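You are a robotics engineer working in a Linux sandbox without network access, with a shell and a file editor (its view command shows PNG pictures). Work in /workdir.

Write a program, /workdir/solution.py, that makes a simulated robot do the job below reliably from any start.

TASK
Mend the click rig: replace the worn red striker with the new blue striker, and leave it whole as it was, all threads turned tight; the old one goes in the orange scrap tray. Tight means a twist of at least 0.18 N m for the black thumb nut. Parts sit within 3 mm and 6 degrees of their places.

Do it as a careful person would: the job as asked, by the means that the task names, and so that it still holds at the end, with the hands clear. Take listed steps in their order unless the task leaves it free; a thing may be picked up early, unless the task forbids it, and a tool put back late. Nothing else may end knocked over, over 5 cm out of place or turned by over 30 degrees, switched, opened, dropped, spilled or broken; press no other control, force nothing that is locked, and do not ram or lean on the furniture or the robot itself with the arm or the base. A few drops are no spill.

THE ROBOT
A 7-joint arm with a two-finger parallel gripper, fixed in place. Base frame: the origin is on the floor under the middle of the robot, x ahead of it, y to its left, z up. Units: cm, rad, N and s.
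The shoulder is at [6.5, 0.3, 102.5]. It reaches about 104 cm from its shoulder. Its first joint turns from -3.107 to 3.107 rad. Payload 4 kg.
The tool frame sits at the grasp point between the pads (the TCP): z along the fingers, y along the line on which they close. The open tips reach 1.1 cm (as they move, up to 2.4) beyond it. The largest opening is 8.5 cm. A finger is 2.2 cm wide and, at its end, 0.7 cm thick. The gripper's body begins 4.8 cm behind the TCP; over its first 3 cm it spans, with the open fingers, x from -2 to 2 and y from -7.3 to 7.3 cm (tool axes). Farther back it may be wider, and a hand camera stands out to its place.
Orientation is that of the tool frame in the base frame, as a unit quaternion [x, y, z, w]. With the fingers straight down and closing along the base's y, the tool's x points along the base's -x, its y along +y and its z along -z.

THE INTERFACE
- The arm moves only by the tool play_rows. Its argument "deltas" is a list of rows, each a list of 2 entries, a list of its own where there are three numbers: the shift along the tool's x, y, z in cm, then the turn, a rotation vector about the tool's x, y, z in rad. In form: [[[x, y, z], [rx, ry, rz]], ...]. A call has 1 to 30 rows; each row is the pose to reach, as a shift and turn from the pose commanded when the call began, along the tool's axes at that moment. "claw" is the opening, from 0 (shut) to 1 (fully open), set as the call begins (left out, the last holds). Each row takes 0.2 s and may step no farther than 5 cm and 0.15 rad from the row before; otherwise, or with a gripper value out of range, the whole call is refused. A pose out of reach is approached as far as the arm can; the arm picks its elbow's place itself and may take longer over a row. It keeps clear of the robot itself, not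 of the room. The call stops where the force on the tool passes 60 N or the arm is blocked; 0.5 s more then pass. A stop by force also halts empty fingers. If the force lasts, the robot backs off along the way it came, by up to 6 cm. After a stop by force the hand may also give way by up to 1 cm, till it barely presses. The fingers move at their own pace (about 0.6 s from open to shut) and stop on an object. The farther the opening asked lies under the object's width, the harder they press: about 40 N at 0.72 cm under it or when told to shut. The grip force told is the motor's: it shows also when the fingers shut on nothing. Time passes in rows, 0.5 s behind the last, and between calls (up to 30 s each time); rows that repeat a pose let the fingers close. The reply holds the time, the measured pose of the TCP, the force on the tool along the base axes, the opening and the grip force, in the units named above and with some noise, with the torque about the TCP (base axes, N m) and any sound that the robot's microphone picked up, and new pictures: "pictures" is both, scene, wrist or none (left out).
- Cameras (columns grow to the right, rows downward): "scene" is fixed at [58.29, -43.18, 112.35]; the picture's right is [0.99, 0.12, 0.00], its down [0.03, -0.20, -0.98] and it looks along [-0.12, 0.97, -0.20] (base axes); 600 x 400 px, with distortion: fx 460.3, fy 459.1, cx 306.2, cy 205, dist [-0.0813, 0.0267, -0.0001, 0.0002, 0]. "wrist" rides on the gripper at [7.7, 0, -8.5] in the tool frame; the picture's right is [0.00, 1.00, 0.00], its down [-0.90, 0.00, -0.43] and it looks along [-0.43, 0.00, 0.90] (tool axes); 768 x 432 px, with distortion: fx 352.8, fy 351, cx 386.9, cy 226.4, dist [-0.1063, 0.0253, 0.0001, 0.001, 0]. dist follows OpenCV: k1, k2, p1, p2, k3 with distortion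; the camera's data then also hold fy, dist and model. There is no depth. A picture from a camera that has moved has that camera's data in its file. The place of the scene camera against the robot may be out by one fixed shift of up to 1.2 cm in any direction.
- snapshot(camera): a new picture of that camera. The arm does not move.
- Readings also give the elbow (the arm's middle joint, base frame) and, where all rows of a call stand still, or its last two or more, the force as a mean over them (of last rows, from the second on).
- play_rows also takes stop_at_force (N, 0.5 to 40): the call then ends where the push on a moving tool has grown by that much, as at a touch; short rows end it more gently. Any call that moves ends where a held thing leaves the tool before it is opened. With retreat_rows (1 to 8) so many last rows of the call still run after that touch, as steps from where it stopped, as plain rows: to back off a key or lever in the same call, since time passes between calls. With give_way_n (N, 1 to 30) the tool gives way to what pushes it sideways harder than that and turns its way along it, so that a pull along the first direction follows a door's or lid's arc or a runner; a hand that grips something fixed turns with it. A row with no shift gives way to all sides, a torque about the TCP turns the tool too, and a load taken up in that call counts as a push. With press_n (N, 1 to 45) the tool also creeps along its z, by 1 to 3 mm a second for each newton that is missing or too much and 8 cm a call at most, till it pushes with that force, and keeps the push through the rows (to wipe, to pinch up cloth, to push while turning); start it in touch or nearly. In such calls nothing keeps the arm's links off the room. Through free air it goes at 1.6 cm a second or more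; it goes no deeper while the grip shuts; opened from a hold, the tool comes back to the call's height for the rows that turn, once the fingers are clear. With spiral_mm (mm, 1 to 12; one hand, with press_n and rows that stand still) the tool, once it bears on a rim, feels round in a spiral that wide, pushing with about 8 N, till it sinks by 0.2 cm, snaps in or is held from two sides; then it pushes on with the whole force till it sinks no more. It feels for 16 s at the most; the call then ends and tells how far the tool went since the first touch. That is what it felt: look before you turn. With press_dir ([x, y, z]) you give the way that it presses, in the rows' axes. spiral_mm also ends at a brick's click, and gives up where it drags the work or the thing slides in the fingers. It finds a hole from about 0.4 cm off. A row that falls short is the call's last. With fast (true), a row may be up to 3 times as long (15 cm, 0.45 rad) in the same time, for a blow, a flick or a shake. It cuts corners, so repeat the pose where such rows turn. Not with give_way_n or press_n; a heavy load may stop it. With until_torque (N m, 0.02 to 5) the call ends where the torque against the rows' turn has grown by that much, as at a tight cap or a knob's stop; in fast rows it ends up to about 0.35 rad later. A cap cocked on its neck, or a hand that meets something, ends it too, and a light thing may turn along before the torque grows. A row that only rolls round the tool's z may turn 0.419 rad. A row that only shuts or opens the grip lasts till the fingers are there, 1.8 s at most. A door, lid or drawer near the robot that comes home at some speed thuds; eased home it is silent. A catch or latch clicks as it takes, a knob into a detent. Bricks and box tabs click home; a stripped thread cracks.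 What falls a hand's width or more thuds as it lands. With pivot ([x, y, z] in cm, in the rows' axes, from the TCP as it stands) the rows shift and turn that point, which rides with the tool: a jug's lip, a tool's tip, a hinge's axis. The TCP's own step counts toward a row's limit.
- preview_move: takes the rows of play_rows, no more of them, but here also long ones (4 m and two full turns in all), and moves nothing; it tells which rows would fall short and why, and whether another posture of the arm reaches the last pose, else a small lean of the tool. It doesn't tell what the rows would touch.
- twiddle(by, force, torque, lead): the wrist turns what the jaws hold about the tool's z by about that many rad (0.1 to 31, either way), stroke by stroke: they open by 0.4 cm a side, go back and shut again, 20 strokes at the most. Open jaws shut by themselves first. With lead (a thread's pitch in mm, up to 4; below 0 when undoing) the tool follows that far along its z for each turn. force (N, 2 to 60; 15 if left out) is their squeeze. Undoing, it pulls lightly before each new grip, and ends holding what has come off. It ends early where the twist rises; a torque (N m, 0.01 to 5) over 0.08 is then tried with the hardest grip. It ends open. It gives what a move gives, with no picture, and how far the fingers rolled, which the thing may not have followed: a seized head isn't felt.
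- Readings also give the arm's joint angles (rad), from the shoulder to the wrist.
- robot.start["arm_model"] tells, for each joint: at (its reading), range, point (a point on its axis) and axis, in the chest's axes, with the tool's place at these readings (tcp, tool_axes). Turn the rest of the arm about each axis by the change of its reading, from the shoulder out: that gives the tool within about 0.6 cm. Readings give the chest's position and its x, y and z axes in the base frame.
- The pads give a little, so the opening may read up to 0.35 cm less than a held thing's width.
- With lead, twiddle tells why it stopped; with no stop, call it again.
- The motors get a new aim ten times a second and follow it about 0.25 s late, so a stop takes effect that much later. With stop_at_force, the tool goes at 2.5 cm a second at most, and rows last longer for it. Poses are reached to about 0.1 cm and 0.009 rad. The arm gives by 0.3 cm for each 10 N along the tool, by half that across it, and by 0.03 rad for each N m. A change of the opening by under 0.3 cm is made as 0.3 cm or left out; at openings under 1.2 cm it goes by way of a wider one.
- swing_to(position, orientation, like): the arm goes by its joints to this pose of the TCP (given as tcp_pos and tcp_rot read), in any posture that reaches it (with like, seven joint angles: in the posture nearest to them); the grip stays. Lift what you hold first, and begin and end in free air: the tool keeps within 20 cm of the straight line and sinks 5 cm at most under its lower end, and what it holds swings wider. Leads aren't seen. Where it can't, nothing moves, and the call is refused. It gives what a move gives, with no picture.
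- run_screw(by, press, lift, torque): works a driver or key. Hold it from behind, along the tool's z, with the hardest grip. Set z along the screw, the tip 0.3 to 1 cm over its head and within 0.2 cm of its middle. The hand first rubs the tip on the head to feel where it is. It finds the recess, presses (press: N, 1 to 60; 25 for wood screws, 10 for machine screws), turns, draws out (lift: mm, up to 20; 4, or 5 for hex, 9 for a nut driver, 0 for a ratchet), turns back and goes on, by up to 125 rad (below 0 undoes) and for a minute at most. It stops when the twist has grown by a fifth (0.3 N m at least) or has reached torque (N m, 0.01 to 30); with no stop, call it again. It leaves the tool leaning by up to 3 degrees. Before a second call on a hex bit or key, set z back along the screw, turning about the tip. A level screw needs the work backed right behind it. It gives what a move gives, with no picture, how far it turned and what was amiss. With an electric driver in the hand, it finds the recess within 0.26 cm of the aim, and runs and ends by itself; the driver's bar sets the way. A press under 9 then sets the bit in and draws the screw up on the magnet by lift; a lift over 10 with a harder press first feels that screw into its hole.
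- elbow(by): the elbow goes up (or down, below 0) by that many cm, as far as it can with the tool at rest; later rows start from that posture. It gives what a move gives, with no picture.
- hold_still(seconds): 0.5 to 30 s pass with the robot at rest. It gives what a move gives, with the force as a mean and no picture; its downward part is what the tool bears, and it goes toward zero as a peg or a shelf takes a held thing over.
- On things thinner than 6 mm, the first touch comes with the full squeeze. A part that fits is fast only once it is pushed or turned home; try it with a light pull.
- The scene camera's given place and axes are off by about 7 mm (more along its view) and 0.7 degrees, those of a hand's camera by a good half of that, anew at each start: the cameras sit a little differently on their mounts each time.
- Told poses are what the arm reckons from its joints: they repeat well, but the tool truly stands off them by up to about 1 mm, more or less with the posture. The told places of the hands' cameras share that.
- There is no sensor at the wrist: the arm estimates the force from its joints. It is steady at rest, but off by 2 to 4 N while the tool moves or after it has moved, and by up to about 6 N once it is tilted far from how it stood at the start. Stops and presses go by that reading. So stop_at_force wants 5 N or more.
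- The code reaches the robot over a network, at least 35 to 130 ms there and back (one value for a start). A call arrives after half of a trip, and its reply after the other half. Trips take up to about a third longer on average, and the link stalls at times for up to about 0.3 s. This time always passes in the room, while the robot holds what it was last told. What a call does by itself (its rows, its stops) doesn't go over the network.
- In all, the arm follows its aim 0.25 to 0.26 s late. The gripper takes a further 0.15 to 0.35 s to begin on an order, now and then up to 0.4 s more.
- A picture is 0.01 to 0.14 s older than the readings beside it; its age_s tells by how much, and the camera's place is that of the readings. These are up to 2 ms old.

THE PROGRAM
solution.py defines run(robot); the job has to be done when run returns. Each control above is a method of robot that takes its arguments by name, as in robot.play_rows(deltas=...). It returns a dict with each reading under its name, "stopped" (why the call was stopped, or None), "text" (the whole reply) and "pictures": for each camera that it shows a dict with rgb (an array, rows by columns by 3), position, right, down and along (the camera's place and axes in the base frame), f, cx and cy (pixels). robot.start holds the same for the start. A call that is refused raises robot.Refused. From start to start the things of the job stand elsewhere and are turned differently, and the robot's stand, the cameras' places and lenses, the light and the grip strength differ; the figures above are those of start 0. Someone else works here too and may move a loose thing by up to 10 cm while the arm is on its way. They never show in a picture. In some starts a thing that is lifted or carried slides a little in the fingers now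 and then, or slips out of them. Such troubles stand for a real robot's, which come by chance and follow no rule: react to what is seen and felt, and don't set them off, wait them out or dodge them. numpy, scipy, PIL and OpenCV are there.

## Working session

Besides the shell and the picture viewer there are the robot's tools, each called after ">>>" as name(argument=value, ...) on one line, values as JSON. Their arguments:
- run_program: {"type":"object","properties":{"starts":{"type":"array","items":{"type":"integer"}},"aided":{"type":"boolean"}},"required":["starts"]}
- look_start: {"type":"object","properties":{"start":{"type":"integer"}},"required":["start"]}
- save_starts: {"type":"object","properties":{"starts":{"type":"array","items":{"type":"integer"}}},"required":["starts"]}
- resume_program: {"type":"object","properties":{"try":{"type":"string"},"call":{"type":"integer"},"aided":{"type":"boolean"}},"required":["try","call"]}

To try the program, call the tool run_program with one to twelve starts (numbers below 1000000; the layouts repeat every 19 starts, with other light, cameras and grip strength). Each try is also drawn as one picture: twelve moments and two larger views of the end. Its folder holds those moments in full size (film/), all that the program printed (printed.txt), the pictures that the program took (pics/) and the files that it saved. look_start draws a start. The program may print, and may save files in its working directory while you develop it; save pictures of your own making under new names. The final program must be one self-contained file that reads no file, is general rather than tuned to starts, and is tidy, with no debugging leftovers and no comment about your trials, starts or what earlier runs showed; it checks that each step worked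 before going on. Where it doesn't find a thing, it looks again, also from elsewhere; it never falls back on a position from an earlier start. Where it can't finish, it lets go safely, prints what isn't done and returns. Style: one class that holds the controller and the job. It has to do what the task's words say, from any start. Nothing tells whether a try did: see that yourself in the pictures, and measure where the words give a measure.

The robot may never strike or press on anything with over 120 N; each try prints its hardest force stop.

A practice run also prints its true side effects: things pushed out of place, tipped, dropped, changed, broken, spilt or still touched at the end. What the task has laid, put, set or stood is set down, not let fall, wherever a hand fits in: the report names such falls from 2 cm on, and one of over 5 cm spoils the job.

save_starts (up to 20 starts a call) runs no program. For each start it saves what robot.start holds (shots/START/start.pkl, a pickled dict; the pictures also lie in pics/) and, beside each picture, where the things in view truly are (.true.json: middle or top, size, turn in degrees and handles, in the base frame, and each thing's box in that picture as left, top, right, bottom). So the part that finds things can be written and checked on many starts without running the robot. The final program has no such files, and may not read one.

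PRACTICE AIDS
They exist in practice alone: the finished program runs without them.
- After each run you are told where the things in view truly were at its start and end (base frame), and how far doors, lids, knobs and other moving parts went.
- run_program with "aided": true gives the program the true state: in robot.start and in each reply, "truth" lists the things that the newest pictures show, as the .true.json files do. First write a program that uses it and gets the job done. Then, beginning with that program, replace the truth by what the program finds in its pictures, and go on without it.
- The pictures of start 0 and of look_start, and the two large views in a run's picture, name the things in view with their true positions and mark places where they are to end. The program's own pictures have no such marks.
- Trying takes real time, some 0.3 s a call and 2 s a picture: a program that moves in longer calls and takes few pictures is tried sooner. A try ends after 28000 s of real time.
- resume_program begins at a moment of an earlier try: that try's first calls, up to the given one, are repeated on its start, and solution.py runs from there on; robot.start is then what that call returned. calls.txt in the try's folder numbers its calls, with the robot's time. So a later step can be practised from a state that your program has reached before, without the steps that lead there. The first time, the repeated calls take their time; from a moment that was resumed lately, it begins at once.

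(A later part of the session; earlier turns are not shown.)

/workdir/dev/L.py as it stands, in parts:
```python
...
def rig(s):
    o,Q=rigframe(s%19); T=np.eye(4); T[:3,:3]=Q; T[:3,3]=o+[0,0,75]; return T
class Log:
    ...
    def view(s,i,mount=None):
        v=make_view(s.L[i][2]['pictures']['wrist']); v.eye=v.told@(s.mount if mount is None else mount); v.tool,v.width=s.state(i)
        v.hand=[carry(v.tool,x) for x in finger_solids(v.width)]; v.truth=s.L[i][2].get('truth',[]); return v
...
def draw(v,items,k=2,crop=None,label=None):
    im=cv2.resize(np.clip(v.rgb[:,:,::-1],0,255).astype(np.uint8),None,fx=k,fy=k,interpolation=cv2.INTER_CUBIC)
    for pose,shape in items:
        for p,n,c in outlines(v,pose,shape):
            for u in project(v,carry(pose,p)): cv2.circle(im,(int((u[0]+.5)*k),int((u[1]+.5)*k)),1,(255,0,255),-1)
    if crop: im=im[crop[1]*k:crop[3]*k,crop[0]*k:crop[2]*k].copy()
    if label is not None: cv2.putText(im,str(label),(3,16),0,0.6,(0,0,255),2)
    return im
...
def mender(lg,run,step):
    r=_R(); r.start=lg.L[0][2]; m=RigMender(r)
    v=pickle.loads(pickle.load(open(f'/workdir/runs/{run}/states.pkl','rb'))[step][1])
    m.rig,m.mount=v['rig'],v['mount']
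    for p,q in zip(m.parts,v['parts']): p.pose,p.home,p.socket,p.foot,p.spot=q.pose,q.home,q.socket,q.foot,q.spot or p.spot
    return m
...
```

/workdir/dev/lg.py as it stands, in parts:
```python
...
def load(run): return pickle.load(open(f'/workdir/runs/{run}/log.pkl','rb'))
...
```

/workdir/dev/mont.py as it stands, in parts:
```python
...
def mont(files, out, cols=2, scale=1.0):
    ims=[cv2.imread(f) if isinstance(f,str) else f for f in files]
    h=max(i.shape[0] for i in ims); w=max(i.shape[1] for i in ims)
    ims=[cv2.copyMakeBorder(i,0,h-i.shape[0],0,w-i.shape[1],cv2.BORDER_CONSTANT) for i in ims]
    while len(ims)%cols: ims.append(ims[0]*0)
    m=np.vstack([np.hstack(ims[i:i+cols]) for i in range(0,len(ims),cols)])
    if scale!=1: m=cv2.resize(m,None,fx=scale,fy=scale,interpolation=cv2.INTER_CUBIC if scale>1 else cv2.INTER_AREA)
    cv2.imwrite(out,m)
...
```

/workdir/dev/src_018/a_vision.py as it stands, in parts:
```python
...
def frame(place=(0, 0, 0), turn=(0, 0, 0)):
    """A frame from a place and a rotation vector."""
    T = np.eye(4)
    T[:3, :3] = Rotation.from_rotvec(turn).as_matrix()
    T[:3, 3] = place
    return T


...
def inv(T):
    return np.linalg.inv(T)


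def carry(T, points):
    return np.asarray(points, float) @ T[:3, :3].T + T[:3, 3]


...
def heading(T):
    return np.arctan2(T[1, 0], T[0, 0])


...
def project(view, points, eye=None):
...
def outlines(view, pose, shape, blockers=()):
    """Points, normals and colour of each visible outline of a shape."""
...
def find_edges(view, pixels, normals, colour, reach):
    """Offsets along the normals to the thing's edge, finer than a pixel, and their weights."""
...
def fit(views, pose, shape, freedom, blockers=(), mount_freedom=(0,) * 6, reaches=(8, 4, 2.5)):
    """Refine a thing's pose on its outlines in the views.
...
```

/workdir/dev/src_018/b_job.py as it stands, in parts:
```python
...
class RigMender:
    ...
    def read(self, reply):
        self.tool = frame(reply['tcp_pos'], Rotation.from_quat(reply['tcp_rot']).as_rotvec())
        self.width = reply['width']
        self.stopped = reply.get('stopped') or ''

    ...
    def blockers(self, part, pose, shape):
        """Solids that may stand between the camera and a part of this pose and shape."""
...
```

View /tmp/a.png

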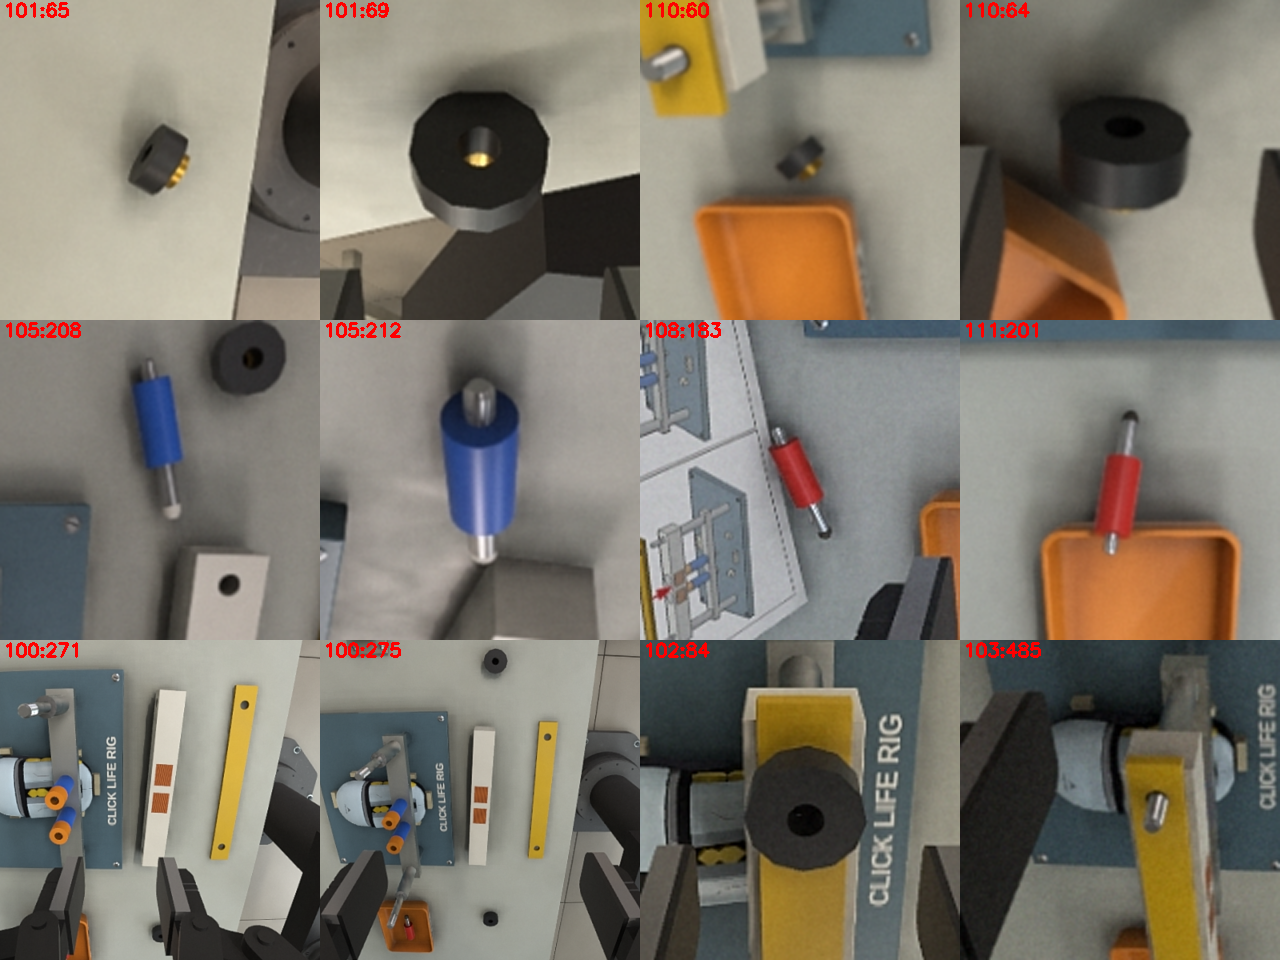

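```bash
cd /workdir && grep -v "fit m" runs/018_start111/trace.txt | grep -E "^\[|!!!" | grep -B4 -m1 -E "^!!! find" | sed 's/  */ /g' | cut -c1-130; echo; grep -v "fit m" runs/018_start106/trace.txt | awk '/^\[116\]/,/^\[132\]/' | grep -E "^\[|!!!" | sed 's/  */ /g' | cut -c1-190 | head -16; echo; for a in "101 69" "110 64" "105 212"; do set -- $a; awk "/^\\[$2\\]/,/sight/" runs/018_start$1/trace.txt | grep -E "fit m(0\.[5-9]|1)" | tr '\n' ' ' | sed 's/  */ /g'; echo; done; python3 - <<'EOF'
import pickle
s=pickle.load(open('/workdir/shots/0/start.pkl','rb')); print(s['arm_model']['range'])
EOF
```

```text
[189] play_ t=683.6 [-1.62 0.02 10.18] y0.1 w=1.61 Fz=0.6 claw=0.00 
[190] play_ t=686.4 [-1.63 0.02 13.39] y0.1 w=1.61 Fz=-0.4 stop_at_force=20.00 
[191] play_ t=687.9 [-1.57 -0.03 25.26] y0.1 w=1.61 Fz=0.4 
[192] swing t=689.6 [-19. 3.97 25.26] y0.3 w=0.0 Fz=1.5 heard: thud | stopped: the held thing left the tool; the commanded pose is
!!! find: the worn striker slipped out of the fingers

[116] snap wrist
[117] play_ t=607.1 [24.32 -1.86 5.36] y-29.4 w=4.39 Fz=1.3 
[118] play_ t=609.5 [24.31 -1.89 2.69] y-29.5 w=4.39 Fz=-0.4 stop_at_force=10.00 
[119] play_ t=611.2 [24.33 -1.89 2.72] y-29.5 w=2.81 Fz=-0.4 claw=0.00 
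[120] play_ t=612.5 [24.26 -1.82 3.69] y-29.5 w=2.81 Fz=-2.7 stop_at_force=20.00 
[121] play_ t=615.5 [24.24 -1.91 22.65] y-29.4 w=2.81 Fz=-1.8 
!!! refused swing_to: it found no way there; nothing moved
!!! refused swing_to: it found no way there; nothing moved
!!! park: the arm has no way to a pose
[122] play_ t=617.3 [24.29 -1.86 24.69] y-29.4 w=2.81 Fz=-1.0 stop_at_force=20.00 
!!! refused swing_to: it found no way there; nothing moved
!!! refused swing_to: it found no way there; nothing moved
!!! park: the arm has no way to a pose
!!! refused swing_to: it found no way there; nothing moved
!!! refused swing_to: it found no way there; nothing moved
!!! park: the arm has no way to a pose


 fit m0.54 n28 fit m0.71 n5 fit m0.86 n6 fit m0.88 n7 fit m0.62 n5 fit m0.71 n5 fit m1.00 n7 fit m1.00 n7 
 fit m0.64 n38 fit m0.65 n39 fit m0.71 n55 
[[-3.05433, 3.05433], [-2.19911, 2.19911], [-3.05433, 3.05433], [0.03491, 2.53073], [-3.05433, 3.05433], [-2.04204, 2.04204], [-3.05433, 3.05433]]
```

```bash
cd /workdir && cat > /tmp/v.py <<'EOF'
exec(open('/workdir/dev/L.py').read())
ims=[]
for run,step,k,i,xy,yaw in (('018_start101',1,0,69,(-16.67,-19.03),64),('018_start110',1,0,64,(-17.28,2.28),33),('017_start313',1,0,73,(-24.01,-11.34),0),('016_start313',1,0,73,(-1.73,-14.79),-109)):
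    lg=Log(run); m=mender(lg,run,step); p=m.parts[k]; v=lg.view(i); r=p.rests[1]; S=m.rig@frame((*xy,0),(0,0,np.radians(yaw)))
    f=fit([v],S,r.shape,r.freedom,m.blockers(p,S,r.shape),reaches=(12,6,3,2.5)); print(run,f.match,f.count,(inv(S)@f.pose)[:3,3],np.degrees(heading(inv(S)@f.pose)))
    for pts,n,c in outlines(v,f.pose,r.shape,m.blockers(p,S,r.shape)):
        o,w=find_edges(v,project(v,carry(f.pose,pts)),n,c,4); print(c,np.round(o[::3],1).tolist(),'\n',np.round(w[::3],1).astype(float).round(1).tolist())
    u=np.clip(project(v,S[:3,3]+(0,0,1.3)).astype(int),60,(708,372)); ims.append(draw(v,[(f.pose,r.shape)],3,(u[0]-60,u[1]-60,u[0]+60,u[1]+60),i))
mont(ims,'/tmp/a.png',4)
EOF
python3 /tmp/v.py
```

```text
018_start101 0.0 0 [-0.  0.  0.] -1.1531757340125798e-15
018_start110 0.5192307692307693 27 [0.07 0.04 0.  ] 1.1442921594327282
black [0.1, 0.0, 0.2, -0.2, 0.1, -0.4, -0.2, 0.5, 4.4, -1.1, -1.0, -0.2, -0.8, -1.0, -1.2, -0.4, -0.2, -0.2] 
 [1.0, 1.0, 1.0, 1.0, 1.0, 1.0, 0.3, 0.0, 0.0, 0.1, 0.1, 0.1, 0.1, 0.1, 0.1, 0.6, 1.0, 1.0]
017_start313 0.9310344827586207 54 [ 0.01 -0.    0.  ] -0.15809501739410506
black [-0.5, -0.1, -0.8, -0.3, -0.2, -2.0, -0.2, -0.3, -0.8, -0.2, -0.3, 0.3, -0.3, 4.1, 0.2, -1.2, -0.4, 0.7, -0.1, -0.8] 
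 [1.0, 1.0, 1.0, 1.0, 0.9, 0.0, 1.0, 1.0, 1.0, 1.0, 1.0, 1.0, 0.9, 0.3, 0.6, 0.7, 0.7, 1.0, 1.0, 1.0]
016_start313 0.9705882352941176 33 [-0. -0.  0.] 0.18391412618060818
black [-0.7, -0.1, 0.1, 0.3, -0.1, -0.2, 0.3, -0.0, -0.3, -0.2, -0.6, -0.7] 
 [1.0, 1.0, 1.0, 1.0, 0.7, 0.9, 1.0, 1.0, 1.0, 1.0, 1.0, 0.9]
```

View /tmp/a.png

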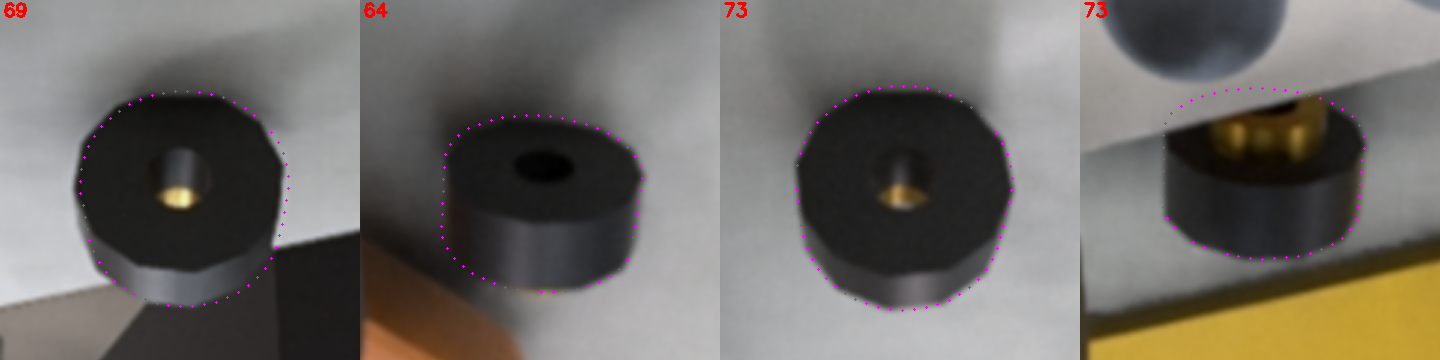

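```bash
cd /workdir && ls . dev src runs | head -150 && wc -l src/*.py && cat dev/build.sh
```

```text
.:
__pycache__
dev
pics
runs
shots
solution.py
src
start0
v

dev:
L.py
after1.py
base.py
bias.py
build.sh
drops.py
e1.py
e2.py
e3.py
e4.py
e5.py
e6.py
ev.sh
exp.py
fix.pkl
geo.py
hand.py
lg.py
mont.py
res.py
shape.py
src_011
src_013
src_014
src_018
t1.py
t2.py
t3.py
t4.py
t5.py
t6.py
t7.py
t8.py
t9.py
tv.py
vis.py
x1.py
x2.py
x3.py
x4.py

runs:
002_start1
003_start1
004_start1
005_start1
006_start1
006_start17
006_start4
007_start1
007_start14
007_start4
008_start11
008_start2
008_start8
011_start100
011_start104
011_start105
011_start109
011_start115
011_start118
011_start122
011_start128
012_start128
013_start190
013_start192
013_start193
013_start194
013_start195
013_start196
013_start197
013_start201
013_start202
013_start206
013_start207
013_start208
014_start305
014_start312
014_start313
014_start314
014_start315
014_start317
014_start318
014_start319
014_start320
014_start321
014_start322
014_start340
015_start313
016_start313
017_start313
018_start100
018_start101
018_start102
018_start103
018_start104
018_start105
018_start106
018_start107
018_start108
018_start109
018_start110
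018_start111

src:
a_vision.py
b_job.py
c_dev.py
  381 src/a_vision.py
  851 src/b_job.py
   77 src/c_dev.py
 1309 total
#!/bin/bash
cd /workdir
if [ "$1" = final ]; then cat src/a_vision.py src/b_job.py > solution.py; else cat src/a_vision.py src/b_job.py src/c_dev.py $2 > solution.py; fi
python3 -m py_compile solution.py && wc -l solution.py
```

```bash
cd /workdir && cat src/a_vision.py
```

```text
"""Mend the click rig: strip it down, swap the red striker for the spare, and build it up again.

Units are cm, rad, N and s. Poses are 4 x 4 frames in the robot's base frame. The rig's frame
lies on the table under the middle of the clamp bar, x along the bar, y towards the plate's back.
"""
from itertools import combinations, product
from types import SimpleNamespace

import cv2
import numpy as np
from scipy.optimize import least_squares
from scipy.spatial.transform import Rotation


# ---------------------------------------------------------------- frames

def frame(place=(0, 0, 0), turn=(0, 0, 0)):
    """A frame from a place and a rotation vector."""
    T = np.eye(4)
    T[:3, :3] = Rotation.from_rotvec(turn).as_matrix()
    T[:3, 3] = place
    return T


def nudge(six):
    return frame(six[:3], six[3:6])


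def spin(angle):
    return frame(turn=(0, 0, angle))


def pitch(angle):
    return frame(turn=(0, angle, 0))


def inv(T):
    return np.linalg.inv(T)


def carry(T, points):
    return np.asarray(points, float) @ T[:3, :3].T + T[:3, 3]


def rotvec(T):
    return Rotation.from_matrix(T[:3, :3]).as_rotvec()


def heading(T):
    return np.arctan2(T[1, 0], T[0, 0])


def wrap(angle, period=2 * np.pi):
    return (angle + period / 2) % period - period / 2


def moved(T, shift):
    """T shifted along the base axes."""
    return frame(shift) @ T


def raised(T, height):
    return moved(T, (0, 0, height))


def apart(A, B):
    return np.linalg.norm(A[:3, 3] - B[:3, 3])


DOWN = frame(turn=(np.pi, 0, 0))
YAWS = np.arange(24) * np.pi / 12


# ---------------------------------------------------------------- shapes
# A shape lists convex point sets with their colours, the foremost first.
# None marks a piece that only hides others; a 'hole' hides nothing.

def box(x, y, z):
    return np.array(list(product(x, y, z)), float)


def drum(radius, z, x=0.0):
    turn = np.linspace(0, 2 * np.pi, 40, endpoint=False)
    return np.array([(x + radius * np.cos(t), radius * np.sin(t), h) for h in z for t in turn])


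def placed(T, shape):
    return [(carry(T, solid), colour) for solid, colour in shape]


def striker_shape(colour):
    return [(drum(0.3, (5.7, 6.6)), None), (drum(0.77, (2.2, 5.7)), colour), (drum(0.3, (0, 2.2)), None)]


def lying_striker_shape(colour):
    """With the long pin, which tells its ends apart."""
    return [(drum(0.37, (0.15, 2.35)), 'steel'), (drum(0.77, (2.35, 5.7)), colour)]


def holes(height):
    return [(drum(0.47, [height], x), 'hole') for x in (-STUD_X, STUD_X)]


STUD_X, STRIKER_X = 8.8, 1.6
STRIKER_Z, BUFFER_Z, BLOCK_Z, BAR_Z, NUT_Z, RIG_TOP = 4.1, 9.8, 11.4, 14.0, 14.6, 16.2
BAR_TOP, SPARE_Z, TRAY_FLOOR = 14.6, 0.7, 0.4

KNOB = [(drum(1.355, (0.45, 1.58)), 'black')]
COLLAR = [(drum(0.413, [0]), 'hole'), (drum(0.78, (0, 0.45)), 'brass')]
NUT = [(drum(0.413, [1.58]), 'hole')] + KNOB
BAR = holes(0.6) + [(box((-10.76, 10.76), (-1.18, 1.18), (0, 0.6)), 'yellow')]
BLOCK = holes(2.6) + [(box((-10.08, 10.08), (-1.575, 1.575), [2.6]), 'white'),
                      (box((-10.1, 10.1), (-1.6, 1.6), (0, 2.6)), None)]
BUFFER = [(drum(0.35, [1.4]), 'hole'), (drum(0.79, (-0.04, 1.4)), 'orange')]
TRAY = [(box((-5.86, 5.86), (-4.37, 4.37), (0, 2.42)), 'orange')]
RIG = (placed(frame((-STUD_X, 0, NUT_Z)), KNOB) + placed(frame((STUD_X, 0, NUT_Z)), KNOB)
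       + placed(frame((0, 0, BAR_Z)), BAR[2:]) + placed(frame((0, 0, BLOCK_Z)), BLOCK[3:])
       + [(box((-10.2, 10.2), (-1.3, 1.3), (1, BLOCK_Z)), None), (box((-12, 12), (-5.5, 13.5), (0, 1)), 'slate')])


def finger_reach(width):
    """How far the finger tips stand beyond the TCP at this opening."""
    return 2.4 + 5.7 * (np.sqrt(1 - (width / 11.4 - 0.104) ** 2) - 0.9946)


def finger_solids(width):
    tip, solids = finger_reach(width), []
    for side in (-1, 1):
        y = side * (width / 2 + np.array([0, 0.8, 1.5, 2.7]))
        solids.append(np.r_[box((-1.15, 1.15), y[:2], [tip]), box((-1.15, 1.15), y[[0, 2]], (tip - 1.2, tip - 4))])
        solids.append(np.r_[box((-1.5, 1.5), y[[0, 3]], [tip - 3.7]), box((-2, 2), (y[0], side * 7.3), [-4.8])])
    return solids


# ---------------------------------------------------------------- pictures

def balanced(rgb):
    """The picture scaled so that its lighter greys, mostly the table, come out neutral and equally bright."""
    pixels = rgb[::4, ::4].reshape(-1, 3)
    greys = pixels[np.ptp(pixels, axis=1) <= 0.25 * pixels.max(1)]
    if len(greys) < 50:
        return rgb
    level = greys.sum(1)
    low, high = np.percentile(level, (55, 85))
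    return rgb * (170 / np.maximum(greys[(level >= low) & (level <= high)].mean(0), 20))


def make_view(picture):
    eye = np.eye(4)
    axes = np.array([picture['right'], picture['down'], picture['along']], float).T
    eye[:3, :3] = Rotation.from_matrix(axes).as_matrix()
    eye[:3, 3] = picture['position']
    lens = np.array([[picture['f'], 0, picture['cx']], [0, picture.get('fy', picture['f']), picture['cy']], [0, 0, 1]])
    rgb = balanced(cv2.GaussianBlur(picture['rgb'].astype(np.float32), (0, 0), 0.6))
    return SimpleNamespace(rgb=rgb, told=eye, eye=eye, lens=lens, hand=[],
                           dist=np.array(picture.get('dist', np.zeros(5)), float))


def project(view, points, eye=None):
    eye = view.eye if eye is None else eye
    local = (np.asarray(points, float) - eye[:3, 3]) @ eye[:3, :3]
    depth = np.maximum(local[..., 2], 0.5)
    x, y = local[..., 0] / depth, local[..., 1] / depth
    k1, k2, p1, p2, k3 = view.dist
    r = np.minimum(x * x + y * y, 2.5)
    gain = 1 + r * (k1 + r * (k2 + r * k3))
    u = x * gain + 2 * p1 * x * y + p2 * (r + 2 * x * x)
    v = y * gain + 2 * p2 * x * y + p1 * (r + 2 * y * y)
    return np.stack([u * view.lens[0, 0] + view.lens[0, 2], v * view.lens[1, 1] + view.lens[1, 2]], -1)


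def on_level(view, pixels, z):
    """Where the rays of these pixels meet the level plane at height z."""
    flat = cv2.undistortPoints(np.asarray(pixels, float).reshape(-1, 1, 2), view.lens, view.dist)[:, 0]
    rays = np.c_[flat, np.ones(len(flat))] @ view.eye[:3, :3].T
    return view.eye[:3, 3] + rays * ((z - view.eye[2, 3]) / np.minimum(rays[:, 2], -1e-3))[:, None]


def sample(image, pixels):
    grid = pixels.reshape(len(pixels), -1, 2).astype(np.float32)
    values = cv2.remap(image, grid[..., 0], grid[..., 1], cv2.INTER_LINEAR, borderMode=cv2.BORDER_REPLICATE)
    return values.reshape(pixels.shape[:-1] + image.shape[2:])


def ramp(value, low, high):
    return np.clip((value - low) / (high - low), 0, 1)


def likeness(rgb, colour):
    """How well balanced pixels fit a colour's name, from 0 to 1."""
    r, g, b = rgb[..., 0], rgb[..., 1], rgb[..., 2]
    top = np.maximum(np.maximum(r, g), b) + 6
    warm, hue = ramp((r - b) / top, 0.4, 0.58), (g - b) / np.maximum(r - b, 1)
    if colour == 'yellow':
        return warm * ramp(hue, 0.56, 0.66)
    if colour == 'brass':
        return warm * ramp(hue, 0.4, 0.5)
    if colour == 'orange':
        return warm * ramp(hue, 0.13, 0.22) * ramp(hue, 0.62, 0.53)
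    if colour == 'red':
        return warm * ramp(hue, 0.2, 0.1)
    if colour == 'blue':
        return ramp((b - r) / top, 0.4, 0.55) * ramp((b - g) / top, 0.28, 0.4)
    if colour == 'slate':
        return ramp((b - r) / top, 0.1, 0.22) * ramp((b - g) / top, 0.36, 0.27) * ramp(top, 190, 160)
    return ramp(top, 110, 80) * ramp((top - np.minimum(np.minimum(r, g), b)) / top, 0.5, 0.35)


def covered(view, solids, margin=3):
    """Mask of the pixels behind these convex solids (base frame)."""
    mask = np.zeros(view.rgb.shape[:2], np.uint8)
    for solid in solids:
        ends = np.linspace(0, 1, 5)[:, None, None, None]
        dense = (solid[:, None] * ends + solid[None] * (1 - ends)).reshape(-1, 3) if len(solid) < 20 else solid
        pixels = np.clip(project(view, dense), -3000, 3000).astype(np.int32)
        cv2.fillConvexPoly(mask, cv2.convexHull(pixels), 1)
    return cv2.dilate(mask, np.ones((2 * margin + 1,) * 2, np.uint8)) > 0


def patches(mask, least, most=40):
    """The pixels (column, row) of each connected patch of a mask, the largest first."""
    count, labels, stats, _ = cv2.connectedComponentsWithStats(mask.astype(np.uint8))
    order = [k for k in 1 + np.argsort(-stats[1:, 4]) if stats[k, 4] >= least]
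    return [np.argwhere(labels == k)[:, ::-1] for k in order[:most]]


def colour_patches(view, colour, least=20):
    return patches((likeness(view.rgb, colour) > 0.5) & ~covered(view, view.hand), least)


def span(points):
    """Middle, heading and length of a longish cloud of points on a level."""
    middle = points.mean(0)
    axis = np.linalg.svd(points[:, :2] - middle[:2], full_matrices=False)[2][0]
    along = (points[:, :2] - middle[:2]) @ axis
    middle[:2] += axis * (along.max() + along.min()) / 2
    return middle, np.arctan2(axis[1], axis[0]), np.ptp(along)


def outline(view, pose, solid, hidden, spacing=4.0):
    """Visible points on a convex solid's outline (in its own frame), and their outward normals."""
    local = carry(inv(view.eye) @ pose, solid)
    flat = view.lens[0, 0] * local[:, :2] / np.maximum(local[:, 2:], 0.5)
    ring = cv2.convexHull(flat.astype(np.float32), returnPoints=False)[:, 0]
    ring = np.r_[ring, ring[0]]
    run = np.r_[0, np.cumsum(np.linalg.norm(np.diff(flat[ring], axis=0), axis=1))]
    at = np.linspace(0, run[-1], int(np.clip(run[-1] / spacing, 16, 240)), endpoint=False)
    points, ahead = (np.stack([np.interp(a, run, solid[ring, k]) for k in range(3)], 1) for a in (at, at + 0.2))
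    pixels = project(view, carry(pose, points))
    along = project(view, carry(pose, ahead)) - pixels
    normals = along[:, ::-1] * (1, -1) / np.maximum(np.linalg.norm(along, axis=1), 1e-9)[:, None]
    keep = np.all((pixels > 3) & (pixels < np.array(hidden.shape[::-1]) - 4), axis=1)
    keep[keep] = ~hidden[pixels[keep, 1].astype(int), pixels[keep, 0].astype(int)]
    return points[keep], normals[keep]


def outlines(view, pose, shape, blockers=()):
    """Points, normals and colour of each visible outline of a shape."""
    hidden, found = covered(view, list(view.hand) + list(blockers)), []
    for solid, colour in shape:
        if colour:
            found.append((*outline(view, pose, solid, hidden), colour))
        if colour != 'hole':
            hidden = hidden | covered(view, [carry(pose, solid)])
    return [entry for entry in found if len(entry[0])]


def edge_strength(inner, outer, colour):
    """How strongly two colours, from either side of an outline, speak for a thing's edge."""
    if colour == 'hole':
        return ramp((outer - inner).mean(-1), 0, 40)
    step = ramp(np.linalg.norm(outer - inner, axis=-1), 3, 40)
    if colour == 'steel':
        return step
    if colour == 'white':
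        return step * ramp((inner - outer).mean(-1), -12, 4)
    return step * likeness(inner, colour) * (1 - 0.9 * likeness(outer, colour))


def find_edges(view, pixels, normals, colour, reach):
    """Offsets along the normals to the thing's edge, finer than a pixel, and their weights."""
    t = np.arange(-reach - 2.5, reach + 2.6, 0.5)
    line = pixels[:, None] + t[None, :, None] * normals[:, None]
    side = normals[:, None, ::-1] * (1, -1)
    colours = (sample(view.rgb, line - side) + sample(view.rgb, line) + sample(view.rgb, line + side)) / 3
    strength = edge_strength(colours[:, :-10], colours[:, 10:], colour)
    slope = np.linalg.norm(colours[:, 7:-3] - colours[:, 3:-7], axis=-1)
    best = np.argmax(strength * np.sqrt(slope) * (1 - 0.3 * np.abs(t[5:-5]) / reach), axis=1)
    rows = np.arange(len(pixels))
    window = colours[rows[:, None], best[:, None] + np.arange(11)]
    step = window[:, -1] - window[:, 0]
    share = np.einsum('ntc,nc->nt', window - window[:, :1], step) / np.maximum((step ** 2).sum(1), 1)[:, None]
    return t[best + 10] - 0.5 * (np.clip(share, -0.2, 1.2).sum(1) - 0.5), strength[rows, best]


def fit(views, pose, shape, freedom, blockers=(), mount_freedom=(0,) * 6, reaches=(8, 4, 2.5)):
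    """Refine a thing's pose on its outlines in the views.

    freedom: how far the pose may be out (three shifts, three turns, in its own frame).
    mount_freedom: the same for the camera on its mount, which is then fitted too.
    reaches: how many pixels to either side an edge is sought, round by round.
    """
    sigma = np.r_[freedom, mount_freedom].astype(float)
    free, x, eyes = sigma > 0, np.zeros(12), [view.eye for view in views]
    views = [SimpleNamespace(**vars(view)) for view in views]

    def misfit(values):
        y = np.zeros(12)
        y[free] = values
        at, fix = pose @ nudge(y), nudge(y[6:])
        return np.concatenate([((project(views[k], carry(at, points), eyes[k] @ fix) - goal) * normals).sum(1)
                               for k, points, normals, goal, _ in marks])

    for reach in reaches:
        at, marks = pose @ nudge(x), []
        for k, view in enumerate(views):
            view.eye = eyes[k] @ nudge(x[6:])
            for points, normals, colour in outlines(view, at, shape, blockers):
                pixels = project(view, carry(at, points))
                offset, weight = find_edges(view, pixels, normals, colour, reach)
                if colour == 'hole':
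                    weight[weight > 0.2] *= 3
                marks.append((k, points, normals, pixels + offset[:, None] * normals, weight))
        if not marks:
            return SimpleNamespace(pose=pose, mount=np.eye(4), match=0.0, count=0, sought=0)
        weight, scale = np.concatenate([mark[4] for mark in marks]), reach / 4
        for _ in range(4):
            trust = np.sqrt(weight / (1 + (misfit(x[free]) / scale) ** 2))
            x[free] = least_squares(lambda v: np.r_[trust * misfit(v), v / sigma[free]], x[free],
                                    x_scale=sigma[free], method='lm', max_nfev=40).x
    good = (np.abs(misfit(x[free])) < 1.2) & (weight > 0.2)
    return SimpleNamespace(pose=pose @ nudge(x), mount=nudge(x[6:]),
                           match=good.mean(), count=good.sum(), sought=len(good))


def spot_rig(view):
    """The rig's rough pose from one picture: the yellow bar's length gives its distance, the plate its back."""
    best, eye = None, view.eye[:3, 3]
    for patch in colour_patches(view, 'yellow', 60)[:5]:
        middle, yaw, length = span(on_level(view, patch, eye[2] - 1))
        middle = eye + (middle - eye) * 22 / length
        if np.hypot(*middle[:2]) > 130:
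            continue
        for turn in (yaw, yaw + np.pi):
            guess = frame(middle - (0, 0, BAR_TOP), (0, 0, turn))
            found = fit([view], guess, RIG, (4, 4, 4, 0, 0, 0.15), reaches=(24, 12, 6, 3))
            if found.match > 0.62 and found.count > 60 and (best is None or found.match > best.match):
                best = found
    return best


def dark_spots(view, level):
    """Places on a level where the picture shows a small dark spot, such as a hole."""
    grey = view.rgb.mean(-1)
    size = int(1.8 * view.lens[0, 0] / (view.eye[2, 3] - level)) | 1
    around = cv2.morphologyEx(grey, cv2.MORPH_CLOSE, np.ones((size, size), np.uint8))
    mask = (around > 140) & (grey < 0.68 * around) & ~covered(view, view.hand)
    spots = [on_level(view, patch, level) for patch in patches(mask, 12, 150)]
    return [spot.mean(0) for spot in spots if 0.4 < span(spot)[2] < 1.5]


def hole_pairs(view, level, distance):
    """Pairs of holes on a level, that far apart and with a light surface between them."""
    for first, second in combinations(dark_spots(view, level), 2):
        if abs(np.linalg.norm(first - second) - distance) < 0.7:
            between = sample(view.rgb, project(view, np.linspace(first, second, 30)[2:-2]))
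            if np.mean(between.min(-1) > 135) > 0.75:
                yield np.array([first, second])


def is_bare(view, points, blockers):
    """Whether these points of the table are mostly in sight and all of one plain grey."""
    pixels = np.rint(project(view, points)).astype(int)
    hidden = covered(view, list(view.hand) + list(blockers))
    pixels = pixels[np.all((pixels >= 0) & (pixels < hidden.shape[::-1]), axis=1)]
    pixels = pixels[~hidden[pixels[:, 1], pixels[:, 0]]]
    if len(pixels) < len(points) / 3:
        return False
    colours = view.rgb[pixels[:, 1], pixels[:, 0]]
    plain = (np.ptp(colours, axis=1) < 35) & (colours.mean(1) > 0.6 * np.median(colours))
    return np.median(colours) > 100 and plain.mean() > 0.985
```

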